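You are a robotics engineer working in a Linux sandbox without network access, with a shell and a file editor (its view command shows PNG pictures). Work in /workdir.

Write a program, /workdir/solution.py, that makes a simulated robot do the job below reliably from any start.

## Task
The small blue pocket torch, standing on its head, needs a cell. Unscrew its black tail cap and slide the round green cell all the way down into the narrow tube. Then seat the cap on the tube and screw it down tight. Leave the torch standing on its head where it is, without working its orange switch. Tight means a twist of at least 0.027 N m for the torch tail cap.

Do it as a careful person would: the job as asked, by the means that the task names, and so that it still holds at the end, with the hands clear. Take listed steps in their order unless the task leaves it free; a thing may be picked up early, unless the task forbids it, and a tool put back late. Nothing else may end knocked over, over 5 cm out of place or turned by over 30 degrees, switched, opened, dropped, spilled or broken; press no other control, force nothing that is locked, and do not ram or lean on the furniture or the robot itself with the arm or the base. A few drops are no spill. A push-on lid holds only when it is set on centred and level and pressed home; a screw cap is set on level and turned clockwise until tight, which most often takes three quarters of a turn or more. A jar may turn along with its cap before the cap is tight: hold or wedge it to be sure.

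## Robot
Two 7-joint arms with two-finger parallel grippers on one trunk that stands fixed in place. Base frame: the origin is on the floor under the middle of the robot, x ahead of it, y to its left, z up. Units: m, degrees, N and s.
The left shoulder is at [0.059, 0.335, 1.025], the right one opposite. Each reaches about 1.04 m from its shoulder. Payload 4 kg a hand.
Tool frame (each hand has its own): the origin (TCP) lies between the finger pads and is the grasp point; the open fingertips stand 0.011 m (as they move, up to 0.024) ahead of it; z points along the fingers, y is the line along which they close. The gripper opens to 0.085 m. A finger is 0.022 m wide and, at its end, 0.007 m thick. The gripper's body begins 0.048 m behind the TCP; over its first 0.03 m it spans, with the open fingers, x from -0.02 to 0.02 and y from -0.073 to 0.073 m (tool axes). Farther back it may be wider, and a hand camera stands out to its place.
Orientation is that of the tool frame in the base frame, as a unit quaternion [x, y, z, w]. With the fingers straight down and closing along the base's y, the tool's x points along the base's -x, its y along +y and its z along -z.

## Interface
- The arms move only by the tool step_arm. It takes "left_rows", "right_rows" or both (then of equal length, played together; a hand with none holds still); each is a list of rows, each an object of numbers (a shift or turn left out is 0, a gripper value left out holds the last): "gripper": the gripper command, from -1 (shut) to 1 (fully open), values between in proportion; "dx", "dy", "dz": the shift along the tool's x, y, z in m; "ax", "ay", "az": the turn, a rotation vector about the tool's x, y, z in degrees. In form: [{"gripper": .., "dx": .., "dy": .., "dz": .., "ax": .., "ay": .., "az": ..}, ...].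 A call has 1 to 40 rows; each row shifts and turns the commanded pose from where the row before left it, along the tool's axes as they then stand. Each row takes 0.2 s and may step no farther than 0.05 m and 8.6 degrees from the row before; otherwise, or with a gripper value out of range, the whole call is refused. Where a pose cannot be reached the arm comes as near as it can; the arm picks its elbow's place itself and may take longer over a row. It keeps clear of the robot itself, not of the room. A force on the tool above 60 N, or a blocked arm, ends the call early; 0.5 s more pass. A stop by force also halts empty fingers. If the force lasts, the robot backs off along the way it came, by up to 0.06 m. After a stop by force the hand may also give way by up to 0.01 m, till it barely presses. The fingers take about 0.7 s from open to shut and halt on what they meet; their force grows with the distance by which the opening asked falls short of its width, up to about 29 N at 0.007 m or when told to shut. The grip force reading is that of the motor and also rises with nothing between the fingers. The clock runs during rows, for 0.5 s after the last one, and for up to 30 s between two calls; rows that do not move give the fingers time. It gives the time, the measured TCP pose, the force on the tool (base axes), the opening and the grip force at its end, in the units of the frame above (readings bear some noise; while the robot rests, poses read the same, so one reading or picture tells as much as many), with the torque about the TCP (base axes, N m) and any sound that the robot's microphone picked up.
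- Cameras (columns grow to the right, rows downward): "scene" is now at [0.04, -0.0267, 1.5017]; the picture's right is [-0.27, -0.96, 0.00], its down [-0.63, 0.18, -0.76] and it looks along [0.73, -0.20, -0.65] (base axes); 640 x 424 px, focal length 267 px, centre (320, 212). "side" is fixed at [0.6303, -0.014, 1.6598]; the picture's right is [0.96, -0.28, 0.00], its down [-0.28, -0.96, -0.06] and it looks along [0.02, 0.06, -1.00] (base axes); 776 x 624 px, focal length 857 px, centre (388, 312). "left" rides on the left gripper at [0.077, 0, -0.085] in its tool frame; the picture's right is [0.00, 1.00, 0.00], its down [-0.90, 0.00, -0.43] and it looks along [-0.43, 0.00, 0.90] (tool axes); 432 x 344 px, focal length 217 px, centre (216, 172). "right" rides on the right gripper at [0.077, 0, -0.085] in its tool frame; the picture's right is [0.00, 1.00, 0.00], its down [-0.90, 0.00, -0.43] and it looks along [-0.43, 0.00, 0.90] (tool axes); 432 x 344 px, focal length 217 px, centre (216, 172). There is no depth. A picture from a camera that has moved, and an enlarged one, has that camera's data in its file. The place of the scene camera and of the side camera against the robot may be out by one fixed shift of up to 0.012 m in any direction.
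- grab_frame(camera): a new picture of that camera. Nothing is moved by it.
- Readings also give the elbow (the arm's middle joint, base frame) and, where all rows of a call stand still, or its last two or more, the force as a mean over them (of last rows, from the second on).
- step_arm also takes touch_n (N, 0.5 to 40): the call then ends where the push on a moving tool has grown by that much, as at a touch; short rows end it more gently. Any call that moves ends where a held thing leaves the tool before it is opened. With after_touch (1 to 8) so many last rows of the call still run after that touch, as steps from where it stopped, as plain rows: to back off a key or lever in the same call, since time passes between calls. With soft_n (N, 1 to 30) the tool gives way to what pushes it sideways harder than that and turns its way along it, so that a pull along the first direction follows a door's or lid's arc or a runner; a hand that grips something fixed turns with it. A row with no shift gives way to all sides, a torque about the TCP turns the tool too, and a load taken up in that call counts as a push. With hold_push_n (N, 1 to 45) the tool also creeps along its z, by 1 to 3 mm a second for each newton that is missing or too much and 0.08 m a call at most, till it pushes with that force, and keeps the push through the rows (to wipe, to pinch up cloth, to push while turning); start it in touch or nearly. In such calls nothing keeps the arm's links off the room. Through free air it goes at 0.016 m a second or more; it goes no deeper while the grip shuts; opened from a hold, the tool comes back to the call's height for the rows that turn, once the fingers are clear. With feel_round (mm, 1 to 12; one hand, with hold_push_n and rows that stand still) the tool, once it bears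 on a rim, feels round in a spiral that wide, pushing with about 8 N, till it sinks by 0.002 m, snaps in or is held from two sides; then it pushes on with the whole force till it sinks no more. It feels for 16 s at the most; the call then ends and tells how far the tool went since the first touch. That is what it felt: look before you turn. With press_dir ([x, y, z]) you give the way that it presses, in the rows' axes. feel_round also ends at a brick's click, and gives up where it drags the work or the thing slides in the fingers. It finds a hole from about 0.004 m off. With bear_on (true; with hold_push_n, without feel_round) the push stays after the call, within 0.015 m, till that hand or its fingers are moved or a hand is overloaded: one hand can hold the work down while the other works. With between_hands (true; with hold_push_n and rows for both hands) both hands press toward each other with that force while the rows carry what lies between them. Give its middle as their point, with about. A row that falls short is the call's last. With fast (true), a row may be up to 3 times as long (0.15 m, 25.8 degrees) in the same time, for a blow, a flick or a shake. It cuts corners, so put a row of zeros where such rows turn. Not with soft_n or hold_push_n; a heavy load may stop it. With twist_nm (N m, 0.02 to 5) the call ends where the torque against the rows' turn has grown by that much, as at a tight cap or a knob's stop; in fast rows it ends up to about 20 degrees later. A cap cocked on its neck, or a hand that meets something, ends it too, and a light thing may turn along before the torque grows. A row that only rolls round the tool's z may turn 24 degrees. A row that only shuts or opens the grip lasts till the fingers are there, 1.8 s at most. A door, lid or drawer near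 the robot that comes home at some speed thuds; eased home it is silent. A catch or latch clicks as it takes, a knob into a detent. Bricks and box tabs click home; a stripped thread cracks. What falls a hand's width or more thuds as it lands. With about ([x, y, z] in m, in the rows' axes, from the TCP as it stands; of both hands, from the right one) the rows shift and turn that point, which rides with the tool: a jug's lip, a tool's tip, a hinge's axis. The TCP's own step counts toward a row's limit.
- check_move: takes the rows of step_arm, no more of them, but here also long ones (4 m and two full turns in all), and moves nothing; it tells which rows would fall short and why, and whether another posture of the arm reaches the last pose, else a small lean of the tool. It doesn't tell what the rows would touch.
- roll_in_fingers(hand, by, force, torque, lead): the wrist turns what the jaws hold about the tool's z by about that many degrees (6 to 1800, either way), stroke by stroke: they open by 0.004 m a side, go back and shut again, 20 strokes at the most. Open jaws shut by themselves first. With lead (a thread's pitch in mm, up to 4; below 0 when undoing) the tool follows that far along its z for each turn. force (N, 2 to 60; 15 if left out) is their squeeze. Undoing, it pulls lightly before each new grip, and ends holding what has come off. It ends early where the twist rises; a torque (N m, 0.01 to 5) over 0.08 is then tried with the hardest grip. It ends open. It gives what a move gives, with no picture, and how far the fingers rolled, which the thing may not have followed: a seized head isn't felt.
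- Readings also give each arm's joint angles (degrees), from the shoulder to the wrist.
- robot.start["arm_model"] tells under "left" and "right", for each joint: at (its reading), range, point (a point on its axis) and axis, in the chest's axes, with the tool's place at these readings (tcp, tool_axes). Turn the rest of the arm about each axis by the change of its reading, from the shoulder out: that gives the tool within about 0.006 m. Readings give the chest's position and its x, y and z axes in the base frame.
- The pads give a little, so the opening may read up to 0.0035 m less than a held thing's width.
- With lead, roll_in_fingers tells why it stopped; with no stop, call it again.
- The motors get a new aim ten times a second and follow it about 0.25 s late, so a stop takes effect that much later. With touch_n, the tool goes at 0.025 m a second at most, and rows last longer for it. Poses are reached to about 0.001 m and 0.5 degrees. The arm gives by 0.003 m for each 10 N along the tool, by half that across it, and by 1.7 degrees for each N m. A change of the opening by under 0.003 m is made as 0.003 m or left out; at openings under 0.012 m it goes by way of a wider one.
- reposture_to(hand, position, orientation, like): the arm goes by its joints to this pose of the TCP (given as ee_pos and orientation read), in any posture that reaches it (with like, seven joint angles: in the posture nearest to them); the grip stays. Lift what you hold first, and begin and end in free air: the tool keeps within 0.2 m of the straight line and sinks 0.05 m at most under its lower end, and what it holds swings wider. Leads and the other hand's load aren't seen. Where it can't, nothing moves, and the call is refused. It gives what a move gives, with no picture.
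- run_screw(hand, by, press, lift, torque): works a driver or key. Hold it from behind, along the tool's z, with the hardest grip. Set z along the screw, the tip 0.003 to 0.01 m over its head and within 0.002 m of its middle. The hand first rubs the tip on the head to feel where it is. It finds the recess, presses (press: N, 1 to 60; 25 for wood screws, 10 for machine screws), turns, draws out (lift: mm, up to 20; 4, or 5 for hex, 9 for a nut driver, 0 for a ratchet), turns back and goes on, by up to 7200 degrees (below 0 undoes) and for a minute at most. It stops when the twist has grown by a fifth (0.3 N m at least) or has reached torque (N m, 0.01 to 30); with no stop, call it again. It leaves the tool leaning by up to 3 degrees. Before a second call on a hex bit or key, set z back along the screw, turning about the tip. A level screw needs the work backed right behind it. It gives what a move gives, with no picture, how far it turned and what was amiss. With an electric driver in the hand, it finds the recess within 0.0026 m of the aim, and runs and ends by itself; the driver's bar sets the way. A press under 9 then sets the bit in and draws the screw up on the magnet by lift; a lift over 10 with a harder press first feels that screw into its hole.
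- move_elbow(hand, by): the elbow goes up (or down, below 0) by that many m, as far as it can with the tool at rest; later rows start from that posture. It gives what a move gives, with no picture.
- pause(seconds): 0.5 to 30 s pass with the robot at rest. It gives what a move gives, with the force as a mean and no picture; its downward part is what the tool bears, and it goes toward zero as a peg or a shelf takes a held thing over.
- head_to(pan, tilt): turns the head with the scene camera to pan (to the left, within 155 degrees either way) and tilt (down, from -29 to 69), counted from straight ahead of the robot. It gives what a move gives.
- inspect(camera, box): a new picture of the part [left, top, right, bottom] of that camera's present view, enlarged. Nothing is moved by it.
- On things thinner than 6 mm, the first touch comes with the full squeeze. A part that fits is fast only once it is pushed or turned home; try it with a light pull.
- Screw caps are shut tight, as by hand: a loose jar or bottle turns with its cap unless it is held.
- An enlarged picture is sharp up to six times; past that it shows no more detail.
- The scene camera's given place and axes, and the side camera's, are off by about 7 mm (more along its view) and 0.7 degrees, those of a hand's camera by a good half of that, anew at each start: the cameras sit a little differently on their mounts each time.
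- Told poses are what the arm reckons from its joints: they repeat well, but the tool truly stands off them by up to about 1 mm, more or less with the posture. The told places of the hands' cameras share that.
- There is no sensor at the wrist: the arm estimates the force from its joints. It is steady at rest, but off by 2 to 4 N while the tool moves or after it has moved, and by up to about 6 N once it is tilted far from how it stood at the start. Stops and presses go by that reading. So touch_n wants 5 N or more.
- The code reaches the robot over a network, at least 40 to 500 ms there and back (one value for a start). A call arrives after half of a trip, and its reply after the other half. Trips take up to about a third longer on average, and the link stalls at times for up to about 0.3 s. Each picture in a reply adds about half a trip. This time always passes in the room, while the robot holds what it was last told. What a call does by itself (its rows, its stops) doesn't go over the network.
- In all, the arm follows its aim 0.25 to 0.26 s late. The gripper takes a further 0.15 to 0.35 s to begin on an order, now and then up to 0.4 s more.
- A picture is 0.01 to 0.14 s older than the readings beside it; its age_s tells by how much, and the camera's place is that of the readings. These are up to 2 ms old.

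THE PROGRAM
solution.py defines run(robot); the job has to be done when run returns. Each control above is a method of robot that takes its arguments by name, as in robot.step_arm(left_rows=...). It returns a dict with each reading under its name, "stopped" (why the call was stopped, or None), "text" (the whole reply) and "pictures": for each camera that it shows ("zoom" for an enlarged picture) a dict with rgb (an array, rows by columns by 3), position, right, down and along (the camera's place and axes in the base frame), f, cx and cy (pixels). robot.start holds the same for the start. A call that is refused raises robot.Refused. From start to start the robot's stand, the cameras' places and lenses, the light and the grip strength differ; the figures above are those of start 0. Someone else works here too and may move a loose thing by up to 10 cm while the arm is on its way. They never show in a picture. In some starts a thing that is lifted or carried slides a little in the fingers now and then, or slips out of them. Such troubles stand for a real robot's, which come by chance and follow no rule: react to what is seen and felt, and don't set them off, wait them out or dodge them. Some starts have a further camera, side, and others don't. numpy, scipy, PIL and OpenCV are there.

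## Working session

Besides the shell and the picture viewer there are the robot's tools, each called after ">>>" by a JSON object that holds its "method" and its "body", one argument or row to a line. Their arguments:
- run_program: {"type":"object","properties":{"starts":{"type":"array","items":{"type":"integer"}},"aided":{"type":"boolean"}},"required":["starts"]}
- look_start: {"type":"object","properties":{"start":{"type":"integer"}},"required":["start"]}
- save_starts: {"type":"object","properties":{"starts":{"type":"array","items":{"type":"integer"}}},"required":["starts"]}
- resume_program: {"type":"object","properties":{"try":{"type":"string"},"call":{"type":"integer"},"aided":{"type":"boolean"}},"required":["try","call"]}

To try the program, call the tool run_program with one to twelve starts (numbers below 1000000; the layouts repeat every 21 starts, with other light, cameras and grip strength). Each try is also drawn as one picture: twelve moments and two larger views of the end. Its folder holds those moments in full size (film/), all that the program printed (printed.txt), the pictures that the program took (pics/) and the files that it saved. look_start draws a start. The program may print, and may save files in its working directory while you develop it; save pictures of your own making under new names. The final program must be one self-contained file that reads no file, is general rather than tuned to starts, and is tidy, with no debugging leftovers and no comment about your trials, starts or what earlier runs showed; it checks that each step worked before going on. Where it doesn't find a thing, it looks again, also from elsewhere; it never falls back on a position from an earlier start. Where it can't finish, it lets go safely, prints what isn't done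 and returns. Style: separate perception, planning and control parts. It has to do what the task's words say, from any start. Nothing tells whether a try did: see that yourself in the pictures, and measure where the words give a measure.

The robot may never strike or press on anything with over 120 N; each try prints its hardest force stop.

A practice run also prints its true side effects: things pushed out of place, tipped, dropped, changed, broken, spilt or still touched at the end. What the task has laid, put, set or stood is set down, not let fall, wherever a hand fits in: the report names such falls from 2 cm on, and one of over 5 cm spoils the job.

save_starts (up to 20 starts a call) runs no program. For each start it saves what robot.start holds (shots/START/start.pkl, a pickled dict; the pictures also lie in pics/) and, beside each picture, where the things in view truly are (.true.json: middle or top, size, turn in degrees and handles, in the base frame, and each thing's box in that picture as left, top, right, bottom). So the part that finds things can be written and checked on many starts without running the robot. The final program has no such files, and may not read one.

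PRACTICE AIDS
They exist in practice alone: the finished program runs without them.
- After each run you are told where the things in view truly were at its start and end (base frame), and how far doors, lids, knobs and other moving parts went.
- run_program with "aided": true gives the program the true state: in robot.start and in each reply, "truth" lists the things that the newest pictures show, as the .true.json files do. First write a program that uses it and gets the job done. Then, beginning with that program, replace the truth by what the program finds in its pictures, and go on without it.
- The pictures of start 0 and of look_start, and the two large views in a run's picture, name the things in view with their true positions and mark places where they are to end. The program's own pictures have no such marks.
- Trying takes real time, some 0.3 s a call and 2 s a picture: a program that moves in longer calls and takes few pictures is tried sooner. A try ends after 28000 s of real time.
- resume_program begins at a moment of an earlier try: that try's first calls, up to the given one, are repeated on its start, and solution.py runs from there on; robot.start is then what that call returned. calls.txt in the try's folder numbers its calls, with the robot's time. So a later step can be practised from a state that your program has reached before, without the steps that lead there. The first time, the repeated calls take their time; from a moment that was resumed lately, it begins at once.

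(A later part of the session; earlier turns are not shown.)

```bash
cd /workdir; cat src/p3_find.py src/p4_plan.py
```

```text
# ---------------------------------------------------------------------------------------------
# Perception: finding and measuring things
# ---------------------------------------------------------------------------------------------

# A loose part; tinted is how far the middle of its coloured surface lies from its own middle.
Kind = namedtuple("Kind", "name length radius edges tint tinted")
CAP = Kind("cap", CAP_HEIGHT, CAP_RADIUS, cap_edges, black, 0.0)
CELL = Kind("cell", CELL_LENGTH, CELL_RADIUS, cell_edges, green, CELL_BAND / 2)
HOLLOW = 0.016


def stands(axis):
    return abs(axis[2]) > 0.5


def resting(kind, spot, axis, bench):
    height = kind.length / 2 if stands(axis) else kind.radius
    return Place(np.array([spot[0], spot[1], bench + height]), axis)


def blobs(view, tint, gap):
    """The pixels of each patch of a colour, with gaps of so many pixels filled in."""
    kernel = cv2.getStructuringElement(cv2.MORPH_ELLIPSE, (int(gap) | 1,) * 2)
    mask = cv2.morphologyEx((tint(view.rgb) > (0.3 if tint is green else 0.65)).astype(np.uint8), cv2.MORPH_CLOSE, kernel)
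    _, labels, boxes, _ = cv2.connectedComponentsWithStats(mask)
    for label, (left, top, width, height, area) in enumerate(boxes):
        if label and area >= 20:
            rows, columns = np.nonzero(labels[top:top + height, left:left + width] == label)
            yield np.column_stack([columns + left, rows + top])


def camera_mount(picture):
    """Where a hand's camera truly sits in its tool frame, judged by the open fingers."""
    view = View(picture, CAMERA_PLACE, CAMERA_AXES)
    seen = tips = Place(np.array([0.0, 0.0, 0.0103]), np.array([0.0, 1.0, 0.0]))
    for reach in (0.010, 0.005):
        seen, match = align([view], finger_edges, seen, ANYWHERE + turns(CAMERA_AXES[:, 2]), reach)
    back = swing(seen.axis, tips.axis)
    return Frame(tips.centre + back @ (CAMERA_PLACE - seen.centre), back @ CAMERA_AXES), match


def find_torch(view, edges_of, expected=None):
    """The mouth of the upright torch, or None; with nothing expected, its size gives its distance."""
    guesses = [] if expected is None else [expected]
    drop = MOUTH_HEIGHT - 0.037
    for pixels in blobs(view, blue, 3):
        ray = view.ray(pixels.mean(axis=0))
        if expected is None:
            steep = abs(unit(ray)[2])
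            area = 0.00165 * np.sqrt(1 - steep ** 2) + 0.00035 * steep
            middle = view.origin + ray * view.focal * np.sqrt(area * np.linalg.norm(ray) / len(pixels))
        else:
            middle = view.on_level(pixels.mean(axis=0), expected[2] - drop)
        area = len(pixels) / view.scale(middle) ** 2
        if 0.0003 < area < 0.004 and np.hypot(*middle[:2]) < 1.2 and 0.4 < middle[2] < 1.2:
            guesses.append(middle + drop * UP)
    best, best_match = None, 0.45
    for guess in guesses:
        place = Place(guess, UP)
        for reach in (0.012, 0.006):
            place, match = align([view], edges_of, place, ANYWHERE, reach)
        if match > best_match and (expected is None or abs(place.centre[2] - expected[2]) < 0.035):
            best, best_match = place.centre, match
    return best


def patches(view, kind, bench, near):
    """Middle and yaw of each patch on the bench with the part's colour and size, nearest first."""
    found = []
    for pixels in blobs(view, kind.tint, 0.004 * max(view.scale(near), 1000)):
        flat = view.on_level(pixels, bench + kind.radius)
        spot, _, yaw = cv2.minAreaRect((1000 * flat[:, :2]).astype(np.float32))
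        middle = np.r_[np.array(spot) / 1000, bench + kind.radius]
        share = len(pixels) / view.scale(middle) ** 2 / (2 * kind.radius * kind.length)
        if 0.2 < share < 2.6 and distance(middle, near) < 0.35:
            found.append((middle, yaw))
    return sorted(found, key=lambda patch: distance(patch[0], near))


def find_loose(view, kind, bench, near, believed=None):
    """The likeliest place of the cap or the cell on the bench in an enlarged view, and its match."""
    guesses = [] if believed is None else [believed]
    for middle, yaw in patches(view, kind, bench, near)[:2]:
        for axis in [heading(yaw + turn) for turn in (0, 90, 180, 270)] + [UP, -UP]:
            level = resting(kind, middle, axis, bench).centre[2] + kind.tinted * axis[2]
            spot = view.on_level(view.project(middle), level) - kind.tinted * axis
            guesses.append(resting(kind, spot, axis, bench))
    fits = [align([view], kind.edges, guess, ON_BENCH + turns(UP), 0.004) for guess in guesses]
    place, match = max(fits, key=lambda fit: fit[1], default=(None, 0.0))
    return cap_sense(view, place, believed) if kind is CAP and fits else place, match


def cap_sense(view, cap, believed):
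    """Tell the cap's closed end from its open one, which its outline doesn't."""
    sight = unit(view.origin - cap.centre)
    toward = cap.axis * np.sign(sight @ cap.axis)
    if sight @ toward > 0.6:
        return Place(cap.centre, -toward if hollow_look(view, cap) > HOLLOW else toward)
    if believed is not None and abs(believed.axis @ cap.axis) > 0.7:
        return Place(cap.centre, cap.axis * np.sign(believed.axis @ cap.axis))
    return Place(cap.centre, cap.axis * (-1 if cap.axis @ heading(PICK_YAW) > 0 else 1))


def hollow_look(view, cap):
    """How much fine detail shows in the end of the cap that faces the camera: the open end has a spring."""
    toward = cap.axis * np.sign((view.origin - cap.centre) @ cap.axis)
    across, steps = spokes(toward, 4), np.linspace(-0.0065, 0.0065, 53)
    grid = steps[:, None, None] * across[0] + steps[:, None] * across[1]
    shade = view.colours_at(cap.centre + toward * CAP_HEIGHT / 2 + grid).mean(axis=-1)
    return float(np.std(shade - cv2.GaussianBlur(shade, (0, 0), 3)))


def ring_share(view, tint, centre, radius):
    """How much of the near side of a level ring has a colour."""
    out = spokes(UP, 36)
    out = out[out @ unit((view.origin - centre) * [1, 1, 0]) > 0.5]
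    return float(np.mean(tint(view.colours_at(centre + radius * out))))


def flute_wave(view, top):
    """The ripple of the rim of the cap's top; its phase goes once round for each flute that passes."""
    place = Place(top, UP)
    for freedom, reach in ((ON_BENCH, 0.004), (ANYWHERE, 0.0015)):
        place, _ = align([view], cap_top_edges, place, freedom, reach)
    rim = cap_top_edges(place, view.origin)[0]
    _, offsets, worth = find_edge(view, rim, 0.0006)
    ripple = offsets - np.mean([np.roll(offsets, k) for k in range(-4, 5)], axis=0)
    waves = (rim.outward[:, 0] + 1j * rim.outward[:, 1]) ** CAP_FLUTES
    return np.mean(worth * np.clip(ripple / (0.0002 * view.scale(top)), -1, 1) * waves)


def switch_area(view, switch):
    """How much of the orange switch shows beside the pads, in square millimetres."""
    return 1e6 * float(orange(view.rgb).sum()) / view.scale(switch) ** 2


def seen_bare(view, points):
    """Which points of the bench a view shows to be bare."""
    pixels = view.project(points)
    kernel = np.ones((int(0.01 * view.scale(points.mean(axis=0))) | 1,) * 2, np.uint8)
    low, high = (spread(view.rgb.min(axis=2), kernel) for spread in (cv2.erode, cv2.dilate))
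    taken = (low < 0.6) | ((low < 0.75) & (high - low > 0.22))
    columns, rows = np.clip(pixels, 0, view.size - 1).astype(int).T
    return view.inside(pixels) & ~taken[rows, columns]


def bench_clutter(views, middle, known):
    """Points of the bench round the work that no view shows bare, apart from the known things."""
    steps = np.arange(-0.3, 0.301, 0.01)
    grid = middle + np.array([[x, y, 0.0] for x, y in product(steps, steps)])
    strange = cKDTree(views[0].project(known)).query(views[0].project(grid))[0] > 0.022 * views[0].scale(middle)
    return grid[strange & ~np.any([seen_bare(view, grid) for view in views], axis=0)]


# ---------------------------------------------------------------------------------------------
# Planning: tool poses, clearances, routes and grips
# ---------------------------------------------------------------------------------------------

PICK_YAW = 75.0     # the right hand takes a lying part best when it points this way along it
HOVER = 0.035       # the height over a grip from which the hand takes its last look
LIFT = 0.01         # how far a part is raised off the bench before it is carried
FINGERTIPS = np.array([0.0, 0.0, 0.02])

# A way to hold a part: the tool's frame and angles, the pads' gap before and after, the part in the tool.
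Grip = namedtuple("Grip", "frame yaw pitch opening width held cost")
# The tool's possible yaws, its skew to the part, and how far short of the part's middle the pads close.
Manner = namedtuple("Manner", "yaws skew back width cost")
# Turns of the cap: the right hand swings about the torch between two yaws.
Stroke = namedtuple("Stroke", "pitch low high")


def tool_axes(yaw, pitch):
    """Pads closing level, fingers leaning toward the yaw; at a positive pitch the camera is on top."""
    sine, cosine = np.sin(np.radians(pitch)), np.cos(np.radians(pitch))
    x, z = cosine * heading(yaw) + sine * UP, sine * heading(yaw) - cosine * UP
    return np.column_stack([x, np.cross(z, x), z])


def leaning_axes(yaw, bearing, lean):
    """A tool that points down at a yaw, then leans its fingers toward a bearing."""
    return rotation(np.cross(heading(bearing), UP), lean) @ tool_axes(yaw, 0)


def easy_yaw(side):
    """The yaw in the middle of a wrist's range; side is 1 for the left arm and -1 for the right."""
    return -30.0 * side


def attitude(axes, side):
    """The tool's yaw and the bearing of its lean, both from the easy yaw, and how far it leans."""
    z = axes[:, 2]
    yaws = np.array([yaw_of(swing(z, -UP) @ axes[:, 0]), yaw_of(z)])
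    return np.r_[wrapped(yaws - easy_yaw(side)), angle_between(z, -UP)]


def glide(start, goal, side, pivot=FINGERTIPS, step=0.04, turn=8.0):
    """Frames from one to another in which a point of the tool runs straight and the wrist unwinds."""
    first, last = attitude(start.axes, side), attitude(goal.axes, side)
    if first[2] < 1.5:
        first[1] = last[1]
    elif last[2] < 1.5:
        last[1] = first[1]
    ends = [frame.position + frame.axes @ pivot for frame in (start, goal)]

    def at(share):
        yaw, bearing, lean = first + share * (last - first) + [easy_yaw(side), easy_yaw(side), 0]
        axes = leaning_axes(yaw, bearing, lean)
        return Frame(ends[0] + share * (ends[1] - ends[0]) - axes @ pivot, axes)

    probes = [start] + [at(share) for share in np.linspace(0.125, 1, 8)]
    count = max(max(distance(a.position, b.position) / step,
                    np.degrees(Rotation.from_matrix(a.axes.T @ b.axes).magnitude()) / turn)
                for a, b in zip(probes, probes[1:]))
    count = max(1, int(np.ceil(8 * count)))
    return [at(k / count) for k in range(1, count)] + [goal]


def fingertip(opening):
    return 0.024 - FINGER_LINK + np.sqrt(FINGER_LINK ** 2 - (opening / 2 - 0.0056) ** 2)


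def hand_boxes(opening):
    """The hand and wrist as boxes in the tool frame, each by its lowest and highest corner."""
    tip, gap = fingertip(opening), opening / 2
    knuckles = 0.056 + 0.4 * gap
    boxes = [((-0.020, -knuckles, -0.078), (0.020, knuckles, -0.048)),
             ((-0.040, -0.040, -0.300), (0.040, 0.040, -0.078)),
             ((0.040, -0.014, -0.105), (0.085, 0.014, -0.078)),
             ((-0.066, -0.020, -0.135), (-0.040, 0.020, -0.090)),
             ((0.040, -0.047, -0.180), (0.080, 0.047, -0.135))]
    for half, inner, outer, back, front in ((PAD_HALF_WIDTH, 0.0, 0.008, 0.014, 0.0),
                                            (PAD_HALF_WIDTH, 0.0, 0.015, 0.040, 0.014),
                                            (0.0135, 0.0, 0.033, 0.075, 0.040),
                                            (0.0195, 0.002, 0.013, 0.075, 0.042)):
        boxes += [((-half, gap + inner, tip - back), (half, gap + outer, tip - front)),
                  ((-half, -gap - outer, tip - back), (half, -gap - inner, tip - front))]
    return np.array(boxes)


def hand_points(frame, opening):
    points = []
    for low, high in hand_boxes(opening):
        spacing = 0.008 if np.prod(high - low) < 2e-5 else 0.018
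        points += product(*(np.linspace(a, b, int((b - a) / spacing) + 2) for a, b in zip(low, high)))
    return frame.position + np.array(points) @ frame.axes.T


def hand_gap(frame, opening, points):
    boxes, local = hand_boxes(opening), (points - frame.position) @ frame.axes
    outside = np.maximum(np.maximum(boxes[:, :1] - local, local - boxes[:, 1:]), 0)
    return np.sqrt(np.min(np.sum(outside ** 2, axis=-1), initial=1.0))


def hand_bottom(frame, opening):
    return frame.position[2] + (hand_boxes(opening) * frame.axes[2]).min(axis=1).sum(axis=1).min()


def pinch(point, yaw, pitch, width, floor):
    """The tool frame whose pads close on a point and reach down to the height of the floor."""
    sine, cosine = abs(np.sin(np.radians(pitch))), np.cos(np.radians(pitch))
    across = min((point[2] - floor) / (sine + cosine), PAD_HALF_WIDTH)
    depth = (point[2] - floor - across * sine) / cosine
    pad = np.array([np.sign(pitch) * (across - PAD_HALF_WIDTH), 0.0, fingertip(width) - depth])
    axes = tool_axes(yaw, pitch)
    return Frame(point - axes @ pad, axes)


def cap_pinch(cap_bottom, yaw, pitch):
    return pinch(cap_bottom + 0.013 * UP, yaw, pitch, 2 * CAP_RADIUS, cap_bottom[2] + 0.002)


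def carrying(held, centre, axes):
    """The tool frame that puts the middle of a held part at a point."""
    return Frame(centre - axes @ held.centre, axes)


def approach_opening(width):
    return width + 0.018


def manners(kind, place):
    """Where the pads may go on a part at rest; closing on a lying one askew, they turn it square."""
    across = 2 * kind.radius
    if stands(place.axis):
        return [Manner(range(-180, 180, 15), 0, back, across, 100 * back) for back in (0, 0.004, 0.007)]
    along, backs = yaw_of(-place.axis), (0, 0.004, 0.008) if kind is CAP else (0, 0.018)
    return [Manner((along + 90, along - 90), 0, 0, kind.length, 0.2)] + [
        Manner((along, along + 180), skew, back, across, 20 * back + abs(skew) / 15)
        for skew, back in product((0, 28, -28), backs)]


def stretch(spot):
    """How far a spot lies beyond those where the right hand can come at a part from any side."""
    return max(0.0, distance(spot[:2], SHOULDER[:2] * [1, -1]) - 0.69)


def effort(kind, place):
    """A rough measure of the handling that a part at rest needs before it can go to the torch."""
    if kind is CAP and place.axis[2] > 0.5:
        return 0.0
    if stands(place.axis):
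        turning = 5.0 if place.axis[2] < 0 else 2.0
    else:
        turning = (kind is CAP) + max(0.0, abs(wrapped(yaw_of(-place.axis) - PICK_YAW)) - 15) / 60
    return turning + min(30 * stretch(place.centre), 1.5)


class Workspace:
    """What one hand can reach, and what it has to keep clear of."""

    def __init__(self, side, bench, obstacles, clutter):
        self.side, self.bench, self.obstacles, self.clutter = side, bench, obstacles, clutter
        self.tree = cKDTree(obstacles)

    def reaches(self, frame):
        wrist = frame.position - HAND_LENGTH * frame.axes[:, 2]
        if not 0.33 < distance(wrist, SHOULDER * [1, self.side, 1]) < ARM_LENGTH:
            return False
        yaw, bearing, lean = attitude(frame.axes, self.side)
        return abs(yaw) < 171 and (abs(bearing) < 100 or lean < 20)

    def room(self, frame, opening, load=None):
        """The gap to the nearest obstacle and the height over the bench, of the hand and its load."""
        gap, bottom = hand_gap(frame, opening, self.obstacles), hand_bottom(frame, opening)
        if load is not None:
            points = frame.position + load @ frame.axes.T
            gap, bottom = min(gap, self.tree.query(points)[0].min()), min(bottom, points[:, 2].min())
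        return np.array([gap, bottom - self.bench])

    def allows(self, frame, opening, gap=0.004):
        return self.reaches(frame) and np.all(self.room(frame, opening) > [gap, 0.0002])

    def allows_descent(self, frame, opening, gap=0.004):
        return all(self.allows(shifted(frame, h * UP), opening, gap) for h in (0, HOVER / 2, HOVER))

    def route(self, start, goal, opening, load=None):
        """Waypoints to a goal with as little lifting as keeps everything clear, or None."""
        ends = np.minimum(self.room(start, opening, load), self.room(goal, opening, load))
        needed = np.minimum(0.75 * ends - 1e-4, [0.010, 0.02 if load is None else 0.005])
        pivot = FINGERTIPS if load is None else load.mean(axis=0)
        lifts = (0.0, 0.015, 0.04, 0.08, 0.13, 0.2)
        for rise, fall in sorted(product(lifts, lifts), key=sum):
            stops = [shifted(start, rise * UP)] * (rise > 0) + [shifted(goal, fall * UP)] * (fall > 0)
            stops = [start] + stops + [goal]
            frames = (frame for a, b in zip(stops, stops[1:])
                      for frame in glide(a, b, self.side, pivot, 0.015, 10.0))
            if all(self.reaches(f) and np.all(self.room(f, opening, load) > needed) for f in frames):
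                return stops[1:]
        return None

    def tour(self, frames, opening, load):
        """Waypoints from the first of some frames through all the others, or None."""
        legs = [self.route(a, b, opening, load) for a, b in zip(frames, frames[1:])]
        return sum(legs, []) if all(legs) else None

    def viewpoints(self, target, span, roll):
        """Frames from which the camera sees a point: from above, or slantwise with the wrist rolled."""
        choices = product(range(-60, 61, 15), (0, 8, -8, 16, 24), (0, 0.05))
        for turn, more, farther in sorted(choices, key=lambda c: abs(c[0]) + 3 * abs(c[1]) + 900 * c[2]):
            bearing = 1.5 * easy_yaw(self.side) + turn
            axes = leaning_axes(bearing - self.side * roll, bearing, 28 + more)
            frame = Frame(target - axes @ ((span + farther) * CAMERA_AXES[:, 2] + CAMERA_PLACE), axes)
            if self.allows(frame, FULL_OPENING, 0.015) and self.room(frame, FULL_OPENING)[1] > 0.04:
                yield frame

    def barrel_grips(self, mouth):
        """Nearly level grips on the barrel, between the cap and the switch."""
        for yaw in (-76, -68, -84, -60, -50):
            axes = tool_axes(yaw, 86)
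            frame = Frame(mouth - 0.015 * UP - 0.012 * axes[:, 2], axes)
            if self.allows(frame, 0.06) and self.allows(shifted(frame, -0.07 * axes[:, 2]), FULL_OPENING):
                yield frame

    def strokes(self, mouth):
        """Wide swings about the cap, the most upright first."""
        for span, pitch in product((75, 55, 35), (30, 38, 46, 54)):
            for low in sorted(range(-30, 96 - span, 10), key=abs):
                frames = [cap_pinch(mouth, yaw, pitch) for yaw in np.linspace(low, low + span, 5)]
                if all(self.allows_descent(frame, 0.036, 0.002) for frame in frames):
                    yield Stroke(pitch, low, low + span)

    def free_spots(self, kind, mouth):
        """A few bare places on the right hand's side of the torch: the nearest, and some in easy reach."""
        crowd = [cKDTree(np.vstack([points[:, :2], [[9.0, 9.0]]])) for points in (self.clutter, self.obstacles)]
        ranked = []
        for span, yaw in product((0.07, 0.095, 0.12, 0.15, 0.18, 0.21), range(-180, 1, 10)):
            spot = mouth + span * heading(yaw)
            bare, clear = (tree.query(spot[:2])[0] - max(kind.length / 2, kind.radius) for tree in crowd)
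            if bare > 0.02 and clear > (0.035 if kind is CAP else 0.05):
                ranked.append((span - 0.6 * min(bare, 0.08) - 0.3 * min(clear, 0.07)
                               + 0.0002 * abs(yaw + 105), spot))
        spots = [spot for _, spot in sorted(ranked, key=lambda entry: entry[0])]
        return spots[:2] + sorted(spots[2:], key=stretch)[:4]

    def grips(self, kind, place):
        """The ways to take a part off the bench, the plainest first."""
        found = []
        for manner, pitch in product(manners(kind, place), (0, 30, 42, 55, -35, -55)):
            options, opening = [], approach_opening(manner.width) + 0.0004 * abs(manner.skew)
            point, floor = place.centre, self.bench + 0.001
            if stands(place.axis):
                point = place.centre + (kind.length / 2 - 0.003) * UP
                floor = point[2] - 0.011
            for yaw in np.array(manner.yaws) + manner.skew:
                bearing = yaw + 180 * (pitch < 0)
                frame = pinch(point - manner.back * heading(bearing), yaw, pitch, manner.width, floor)
                if self.allows_descent(frame, opening):
                    cost = (manner.cost + 10 * (hand_gap(frame, opening, self.clutter + 0.012 * UP) < 0.008)
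                            + 0.3 * (pitch < 0) + abs(pitch) / 200 + abs(wrapped(bearing + self.side * PICK_YAW)) / 400)
                    held = to_tool(frame, Place(place.centre, rotation(UP, manner.skew) @ place.axis))
                    options.append(Grip(frame, yaw, pitch, opening, manner.width, held, cost))
            found += sorted(options, key=lambda grip: grip.cost)[:6:2 if stands(place.axis) else 1]
        return sorted(found, key=lambda grip: grip.cost)

    def deliveries(self, kind, grip, mouth):
        """Frames that hold a gripped part upright at its depth in or on the tube, the best first.

        The fingers hide the cap from the left hand's camera unless they point toward it.
        """
        lower_end = mouth + (THREAD_PITCH if kind is CAP else -0.028) * UP
        bearings = (75, 90, 60) if kind is CAP else (15, 30, 0, 45, -15, 60, -30, 75, 90)
        for pitch in (grip.pitch,) if kind is CAP else (grip.pitch, grip.pitch - 90):
            for bearing in bearings:
                axes = tool_axes(bearing + 180 * (pitch < 0), pitch)
                frame = carrying(grip.held, lower_end + kind.length / 2 * UP, axes)
                if (abs(pitch) < 56 and (axes @ grip.held.axis)[2] > 0.99
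                        and hand_bottom(frame, grip.width) > mouth[2] + 0.001
                        and self.allows_descent(frame, grip.width + 0.012, 0.002)):
                    yield frame

    def placings(self, kind, grips, spots):
        """Ways to set a part down in a handier place or posture, as (grip, frame), the best first."""
        ranked = []
        for grip, tumble, yaw in product(grips, (0, -90, 90), range(-180, 180, 15)):
            pitch = grip.pitch + tumble
            if abs(pitch) > 61 or (abs(pitch) > 20 and abs(wrapped(yaw + 180 * (pitch < 0) - easy_yaw(self.side))) > 80):
                continue
            axes = tool_axes(yaw, pitch)
            for rank, spot in enumerate(spots):
                place = resting(kind, spot, axes @ grip.held.axis, self.bench)
                cost = (effort(kind, place) + grip.cost + abs(wrapped(yaw - grip.yaw)) / 600
                        + 0.2 * bool(tumble) + 0.05 * rank)
                ranked.append((cost, grip, carrying(grip.held, place.centre, axes)))
        for _, grip, frame in sorted(ranked, key=lambda entry: entry[0]):
            if self.allows_descent(frame, approach_opening(grip.width)):
                yield grip, frame
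```

```bash
cd /workdir; cat src/p5_arm.py; sed -n 1,250p src/p6_job.py
```

```text
# ---------------------------------------------------------------------------------------------
# Control: the robot's arms and cameras
# ---------------------------------------------------------------------------------------------

class Setback(Exception):
    """A step didn't work out, and can be tried anew after a fresh look."""


class NoWay(Setback):
    """No plan was found; nothing has moved."""


class Link:
    """The robot, with its latest readings."""

    def __init__(self, robot):
        self.robot, self.latest = robot, robot.start

    def call(self, control, **arguments):
        self.latest = getattr(self.robot, control)(**arguments)
        return self.latest["stopped"]

    def picture(self, camera, pixel=None, half_height=None):
        """A camera's whole picture, or the part round a pixel enlarged."""
        if pixel is None:
            return self.robot.grab_frame(camera=camera)["pictures"][camera]
        size = np.array(np.shape(self.robot.start["pictures"][camera]["rgb"])[1::-1])
        half = size / 2 * np.clip(2 * half_height / size[1], 1 / 6, 1)
        middle = np.clip(pixel, half, size - half)
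        box = [int(round(edge)) for edge in (*(middle - half), *(middle + half))]
        return self.robot.inspect(camera=camera, box=box)["pictures"]["zoom"]


class Arm:
    """One arm: where it has been sent, what it carries, and its camera."""

    def __init__(self, link, name, lost_at):
        self.link, self.name, self.side, self.lost_at = link, name, 1 if name == "left" else -1, lost_at
        self.mount, self.mount_match = Frame(CAMERA_PLACE, CAMERA_AXES), 0.0
        self.offset = np.zeros(3)    # from the arm's own reckoning to the place both arms agree on
        self.bias = np.zeros(3)      # from its position readings to the place its pictures tell
        self.frame, self.opening = self.measured(), self.reading("width")
        self.kind = self.held = None
        self.home = {"position": list(self.reading("ee_pos")), "orientation": list(self.reading("orientation")),
                     "like": list(self.reading("joint angles"))}

    def reading(self, key):
        return self.link.latest[f"{self.name}_{key}"]

    def measured(self):
        return Frame(self.reading("ee_pos") + self.bias + self.offset,
                     Rotation.from_quat(self.reading("orientation")).as_matrix())

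    def correct(self, shift):
        """Take the hand to be so far from where it was reckoned to be."""
        self.offset, self.frame = self.offset + shift, shifted(self.frame, shift)

    def load(self):
        """Points on the carried part, in the tool frame."""
        return self.kind and cylinder_points(self.held, self.kind.length, self.kind.radius)

    def calibrate(self):
        """Find the camera on its mount, unless that is well known; the fingers must be wide open."""
        if self.mount_match < 0.75:
            mount, match = camera_mount(self.link.picture(self.name, np.array([216, 220]), 90))
            if match > max(self.mount_match, 0.4):
                self.mount, self.mount_match = mount, match

    def look(self, target=None, radius=0.035):
        """A view from the hand's camera: all of it, or enlarged round a point."""
        pixel = half_height = None
        if target is not None:
            lens = self.link.robot.start["pictures"][self.name]
            local = ((target - self.frame.position) @ self.frame.axes - self.mount.position) @ self.mount.axes
            scale = lens["f"] / max(local[2], 0.03)
            pixel, half_height = [lens["cx"], lens["cy"]] + scale * local[:2], scale * radius
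        picture = self.link.picture(self.name, pixel, half_height)
        told = np.column_stack([picture["right"], picture["down"], picture["along"]])
        axes = Rotation.from_matrix(told @ CAMERA_AXES.T).as_matrix()
        position = picture["position"] - axes @ CAMERA_PLACE
        self.bias, self.frame = position - self.reading("ee_pos"), Frame(position + self.offset, axes)
        return View(picture, self.frame.position + axes @ self.mount.position, axes @ self.mount.axes)

    def path(self, stops, step=0.04, turn=8.0, pivot=None):
        if pivot is None:
            pivot = self.held.centre if self.kind else FINGERTIPS
        return [frame for a, b in zip([self.frame] + stops, stops)
                for frame in glide(a, b, self.side, pivot, step, turn)]

    def rows(self, frames):
        rows = []
        for a, b in zip([self.frame] + frames, frames):
            turn = np.degrees(Rotation.from_matrix(a.axes.T @ b.axes).as_rotvec())
            values = np.r_[(b.position - a.position) @ a.axes, turn]
            rows.append(dict(zip(("dx", "dy", "dz", "ax", "ay", "az"), values.tolist())))
        return rows

    def can_pass(self, stops):
        """Ask the robot whether the arm can go through these frames."""
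        frames = self.path(stops, 0.1, 25.0)
        frames = frames[::-1][::int(np.ceil(len(frames) / 40))][::-1]
        try:
            reply = self.link.robot.check_move(**{f"{self.name}_rows": self.rows(frames)})
        except self.link.robot.Refused:
            return False
        return "fall short" not in reply["text"]

    def send(self, rows, **stops):
        stopped = self.link.call("step_arm", **{f"{self.name}_rows": rows}, **stops)
        if stopped:
            self.frame = self.measured()
        if self.kind:
            self.lost_at[self.kind] = from_tool(self.frame, self.held).centre
        if self.kind and ("left the tool" in (stopped or "") or self.reading("width") < 0.007):
            name, self.kind = self.kind.name, None
            raise Setback(f"the {name} slipped out of the fingers")
        if stopped and not (stops and "as much as was asked" in stopped):
            raise Setback(f"the {self.name} arm {stopped}")
        return bool(stopped)

    def move(self, stops, opening=None, step=0.04, settle=1, pivot=None):
        """Go through some frames, and make sure of having arrived."""
        frames = self.path(stops, step, pivot=pivot)
        frames += frames[-1:] * settle
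        for first in range(0, len(frames), 40):
            rows = self.rows(frames[first:first + 40])
            if opening is not None:
                rows[0]["gripper"], self.opening = 2 * opening / FULL_OPENING - 1, opening
            self.frame = frames[first:first + 40][-1]
            self.send(rows)
            actual = self.measured()
            if (distance(actual.position, self.frame.position) > 0.008
                    or Rotation.from_matrix(actual.axes.T @ self.frame.axes).magnitude() > np.radians(3.5)):
                self.frame = actual
                raise Setback(f"the {self.name} arm fell short")

    def feel_to(self, goal, force=6.0):
        """Creep toward a frame till something is touched; gives the distance that is left."""
        for _ in range(2):
            rows = self.rows(self.path([goal], 0.004))
            self.frame = goal
            if not self.send(rows, touch_n=force) or distance(self.frame.position, goal.position) < 0.003:
                break
        return distance(self.frame.position, goal.position)

    def open(self, opening):
        self.kind, self.opening = None, opening
        self.send([{"gripper": 2 * opening / FULL_OPENING - 1}])

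    def close_on(self, width, what, lightly=False):
        self.send([{"gripper": 2 * (width - 0.002) / FULL_OPENING - 1 if lightly else -1}])
        self.opening = self.reading("width")
        if abs(self.opening - width) > (0.0012 if lightly else 0.0035):
            self.open(min(approach_opening(width), FULL_OPENING))
            raise Setback(f"the {self.name} hand didn't get hold of the {what}")

    def twisted(self):
        """Whether the upper arm or the forearm has wound round so far that it may hamper the hand."""
        joints = self.reading("joint angles")
        return abs(joints[2]) > 115 or abs(joints[4]) > 90

    def go_home(self):
        """Return by the joints to the first posture; the hand must be in free air."""
        self.link.call("reposture_to", hand=self.name, **self.home)
        self.frame = self.measured()

    def keep_elbow_up(self):
        sag = SHOULDER[2] + 0.03 - self.reading("elbow")[2]
        if sag > 0:
            self.link.call("move_elbow", hand=self.name, by=float(sag + 0.08))


# ---------------------------------------------------------------------------------------------
# Control: the job, step by step
# ---------------------------------------------------------------------------------------------

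def first(candidates, test, what, limit=8):
    """The first of some plans that passes a test."""
    for candidate in islice(candidates, limit):
        if test(candidate):
            return candidate
    raise NoWay(f"no way was found to {what}")


class Job:
    def __init__(self, robot):
        self.link = Link(robot)
        self.mouth = self.stroke = None
        self.clutter = np.zeros((0, 3))
        self.loose = {}           # where the parts on the bench were last seen
        self.lost_at = {}         # where to begin looking for the others
        self.left, self.right = (Arm(self.link, name, self.lost_at) for name in ("left", "right"))
        self.steadied = False     # the left hand holds the barrel
        self.capped = True
        self.undone = 0.0         # how far the cap is reckoned to be turned from tight

    @property
    def bench(self):
        return self.mouth[2] - MOUTH_HEIGHT

    # ----- getting about

    def workspace(self, arm, without=()):
        other = self.left if arm is self.right else self.right
        points = [hand_points(other.frame, other.opening)]
        if "torch" not in without:
            points.append(torch_points(self.mouth, CAP_HEIGHT if self.capped else CELL_PROUD))
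        points += [cylinder_points(place, kind.length, kind.radius)
                   for kind, place in self.loose.items() if kind not in without]
        return Workspace(arm.side, self.bench, np.vstack(points), self.clutter)

    def route(self, arm, goal, opening=None):
        return self.workspace(arm).route(arm.frame, goal, max(arm.opening, opening or 0), arm.load())

    def travel(self, arm, goal, opening=None):
        stops = self.route(arm, goal, opening)
        if stops is None:
            raise NoWay(f"the {arm.name} hand found no clear way")
        arm.move(stops, opening, step=0.025 if arm.kind else 0.04)

    def untwist(self, arm):
        """If an arm with a free hand is wound up, lift it and give it back its first posture."""
        if arm.twisted():
            with suppress(Setback):
                arm.move([shifted(arm.frame, max(self.mouth[2] + 0.17 - arm.frame.position[2], 0) * UP)])
            if arm.frame.position[2] > self.mouth[2] + 0.1:
                arm.go_home()

    def go_to_one(self, arm, goals, what, opening=FULL_OPENING):
        """Go to the first of some frames that the arm has a clear way to."""
        self.untwist(arm)
        routes = (self.route(arm, goal, opening) for goal in goals)
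        arm.move(first(routes, lambda stops: stops and arm.can_pass(stops), what), opening)
        arm.keep_elbow_up()

    def view_from(self, arm, target, span, roll):
        self.go_to_one(arm, self.workspace(arm).viewpoints(target, span, roll), "get a view")
        arm.calibrate()

    def stand_back(self, arm):
        """Take an empty hand up and away to its own side of the torch."""
        spots = (self.mouth + [x, y * arm.side, 0.16] for x, y in ((-0.1, 0.25), (-0.17, 0.3), (-0.2, 0.2)))
        self.go_to_one(arm, (Frame(spot, tool_axes(2 * easy_yaw(arm.side), 40)) for spot in spots), "stand back")

    # ----- the torch

    def torch_edges(self):
        return capped_torch_edges if self.capped and self.undone < 90 else open_torch_edges

    def search_torch(self):
        """Look round with the head, then with the hands, until the torch is seen."""
        for pan, tilt in ((0, 45), (35, 45), (-35, 45), (0, 65), (0, 25)):
            self.link.call("head_to", pan=pan, tilt=tilt)
            view = View(self.link.picture("scene", np.array([320, 212]), 80))
            mouth = find_torch(view, self.torch_edges(), self.mouth)
            if mouth is not None:
                return mouth
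        for arm in (self.left, self.right):
            mouth = find_torch(arm.look(), self.torch_edges(), self.mouth)
            if mouth is not None:
                return mouth
        for arm in (self.left, self.right):
            arm.move([shifted(arm.frame, [-0.03, 0.06 * arm.side, 0.05])])
        raise Setback("the torch wasn't found")

    def see_torch(self, arm):
        """Measure the torch from where a hand is; gives how far it is from where it was believed."""
        mouth = find_torch(arm.look(self.mouth - 0.03 * UP, 0.06), self.torch_edges(), self.mouth)
        if mouth is None:
            mouth = find_torch(arm.look(), self.torch_edges(), self.mouth)
        if mouth is None:
            if self.steadied:
                self.release_torch()
            else:
                self.mouth = self.search_torch()
            raise Setback("the torch wasn't where it had been")
        moved, self.mouth = distance(mouth, self.mouth), mouth
        return moved

    def survey(self):
        """Find the torch, the cell and the bare parts of the bench."""
        for arm in (self.left, self.right):
            arm.calibrate()
        self.mouth = self.search_torch()
        for _ in range(3):
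            self.view_from(self.right, self.mouth - 0.03 * UP, 0.25, 90)
            if self.see_torch(self.right) < 0.03:
                break
        middle, views = self.mouth + [-0.04, -0.06, -MOUTH_HEIGHT], [self.right.look()]
        self.lost_at[CELL], known = middle, [torch_points(self.mouth, CAP_HEIGHT)]
        for target in (middle + [0.0, -0.11, 0.0], middle):
            self.view_from(self.right, target, 0.36, 0)
            views.insert(0, self.right.look())
        if self.pick_out(self.right, CELL, views[0]):
            known.append(cylinder_points(self.loose[CELL], CELL_LENGTH, CELL_RADIUS))
        self.clutter = bench_clutter(views, middle, np.vstack(known))

    def steady_torch(self):
        """Take the barrel in the left hand, and bring both hands' cameras to agree on the torch."""
        if self.steadied:
            return
        left, right = self.left, self.right
        if distance(right.frame.position, self.mouth) < 0.15:
            self.stand_back(right)
        for back, opening, slack in ((0.07, FULL_OPENING, 0.03), (0.03, 0.07, 0.006), (0.0, 0.06, 0.003)):
            grips = self.workspace(left, ["torch"]).barrel_grips(self.mouth)
            frames = (shifted(grip, -back * grip.axes[:, 2]) for grip in grips)
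            if back > 0.05:
                self.go_to_one(left, frames, "reach the torch")
                left.calibrate()
            else:
                left.move([min(frames, key=lambda frame: distance(frame.axes, left.frame.axes).sum())],
                          opening, step=0.02)
            if self.see_torch(left) > slack:
                raise Setback("the torch had moved")
        left.close_on(2 * BARREL_RADIUS, "torch")
        self.steadied = True
        self.see_torch(left)
        by_left = self.mouth
        self.view_from(right, self.mouth - 0.02 * UP, 0.2, 90)
        if self.see_torch(right) > 0.006:
            self.mouth = by_left
            raise Setback("the hands' cameras disagree on the torch")
        left.correct(self.mouth - by_left)

    def release_torch(self):
        self.steadied = False
        self.left.open(0.06)
        self.left.move([shifted(self.left.frame, -0.07 * self.left.frame.axes[:, 2])], step=0.02)

    def misfit(self, view):
        """The shift of a view's camera that shows the open mouth just where it is believed to be."""
        seen, match = align([view], mouth_edges, Place(self.mouth, UP), slides(*view.axes.T[:2]), 0.002)
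        return (self.mouth - seen.centre) * (match > 0.25)

    def tube_state(self):
        """What the left hand's camera sees at the mouth: "empty", "loaded" or "covered"."""
        view = self.left.look(self.mouth + 0.004 * UP, 0.022)
        place, match = align([view], mouth_edges, Place(self.mouth, UP), ANYWHERE, 0.002)
        proud, above = (ring_share(view, green, place.centre + height * UP, CELL_RADIUS)
                        for height in (CELL_PROUD / 4, CELL_PROUD + 0.004))
        if match < 0.25 or above > 0.2 or distance(place.centre, self.mouth) > 0.004:
            return "covered"
        self.left.correct(self.misfit(view))
        return "loaded" if proud > 0.3 else "empty"

    # ----- loose parts

    def in_clutter(self, point):
        return np.any(distance(self.clutter[:, :2], point[:2]) < 0.01)

    def pick_out(self, arm, kind, view):
        """Enlarge the likely patches of a view, until one turns out to be the part."""
        middles = [middle for middle, _ in patches(view, kind, self.bench, self.lost_at[kind])]
        return any(self.study(arm, kind, middle) for middle in sorted(middles, key=self.in_clutter)[:3])

    def study(self, arm, kind, near):
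        """Measure a part on the bench; a mere glimpse of it is noted as the place to look next."""
        believed = self.loose.pop(kind, None)
        place, match = find_loose(arm.look(near, 0.04), kind, self.bench, near, believed)
        if match > (0.5 if believed else 0.6):
            self.loose[kind] = place
        if kind in self.loose or (match > 0.35 and not self.in_clutter(place.centre)):
            self.lost_at[kind] = place.centre
        return kind in self.loose

    def search(self, kind):
        """Look for a part from above and from the sides, then with the other hand out of the way."""
        views = [(self.right, False, roll) for roll in (0, 70)]
        views += product((self.right, self.left), [True], (0, -70, 70))
        for arm, alone, roll in views:
            spot = np.r_[(self.mouth if alone and not roll else self.lost_at[kind])[:2], self.bench]
            with suppress(NoWay):
                if alone:
                    self.make_way_for(arm)
                self.view_from(arm, spot, 0.3, roll)
                if self.pick_out(arm, kind, arm.look(spot, 0.11)) or self.pick_out(arm, kind, arm.look()):
                    return
        raise Setback(f"the {kind.name} wasn't found")

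    def make_way_for(self, arm):
        if self.steadied:
            self.release_torch()
        other = self.left if arm is self.right else self.right
        if distance(other.frame.position, self.mouth) < 0.25:
            self.stand_back(other)

    def pick_up(self, arm, kind, grip):
        planned = self.loose[kind]
        self.travel(arm, shifted(grip.frame, HOVER * UP), grip.opening)
        if not self.study(arm, kind, planned.centre):
            raise Setback(f"the {kind.name} wasn't where it had been")
        seen = self.loose[kind]
        if distance(seen.centre, planned.centre) > 0.007 or angle_between(seen.axis, planned.axis) > 10:
            raise Setback(f"the {kind.name} lay otherwise than was thought")
        turn = swing(planned.axis, seen.axis)
        frame = Frame(seen.centre + turn @ (grip.frame.position - planned.centre), turn @ grip.frame.axes)
        arm.move([shifted(frame, 0.016 * UP)], step=0.02, settle=0)
        if arm.feel_to(frame) > 0.003:
            raise Setback(f"the fingers met something beside the {kind.name}")
        del self.loose[kind]
        arm.close_on(grip.width, kind.name)
        arm.kind, arm.held = kind, to_tool(arm.frame, from_tool(frame, grip.held))
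        arm.move([shifted(arm.frame, LIFT * UP)], settle=0)

    def put_down(self, arm, frame):
        kind, opening = arm.kind, approach_opening(arm.opening)
        self.travel(arm, shifted(frame, LIFT * UP))
        arm.feel_to(shifted(frame, -0.001 * UP), 5.0)
        place = from_tool(arm.frame, arm.held)
        axis = np.sign(place.axis[2]) * UP if stands(place.axis) else heading(yaw_of(place.axis))
        arm.open(opening)
        self.loose[kind] = resting(kind, place.centre, axis, self.bench)
        arm.move([shifted(arm.frame, HOVER * UP)], step=0.02)
        self.study(arm, kind, place.centre)

    def park(self, arm):
        """Set the part in a hand down on a bare spot."""
        space = self.workspace(arm)
        yaw, bearing, lean = attitude(arm.frame.axes, arm.side) + [easy_yaw(arm.side), easy_yaw(arm.side), 0]
        pitch = lean if abs(wrapped(yaw - bearing)) < 90 or lean < 5 else -lean
        grip = Grip(arm.frame, yaw, pitch, arm.opening, arm.opening, arm.held, 0.0)
```

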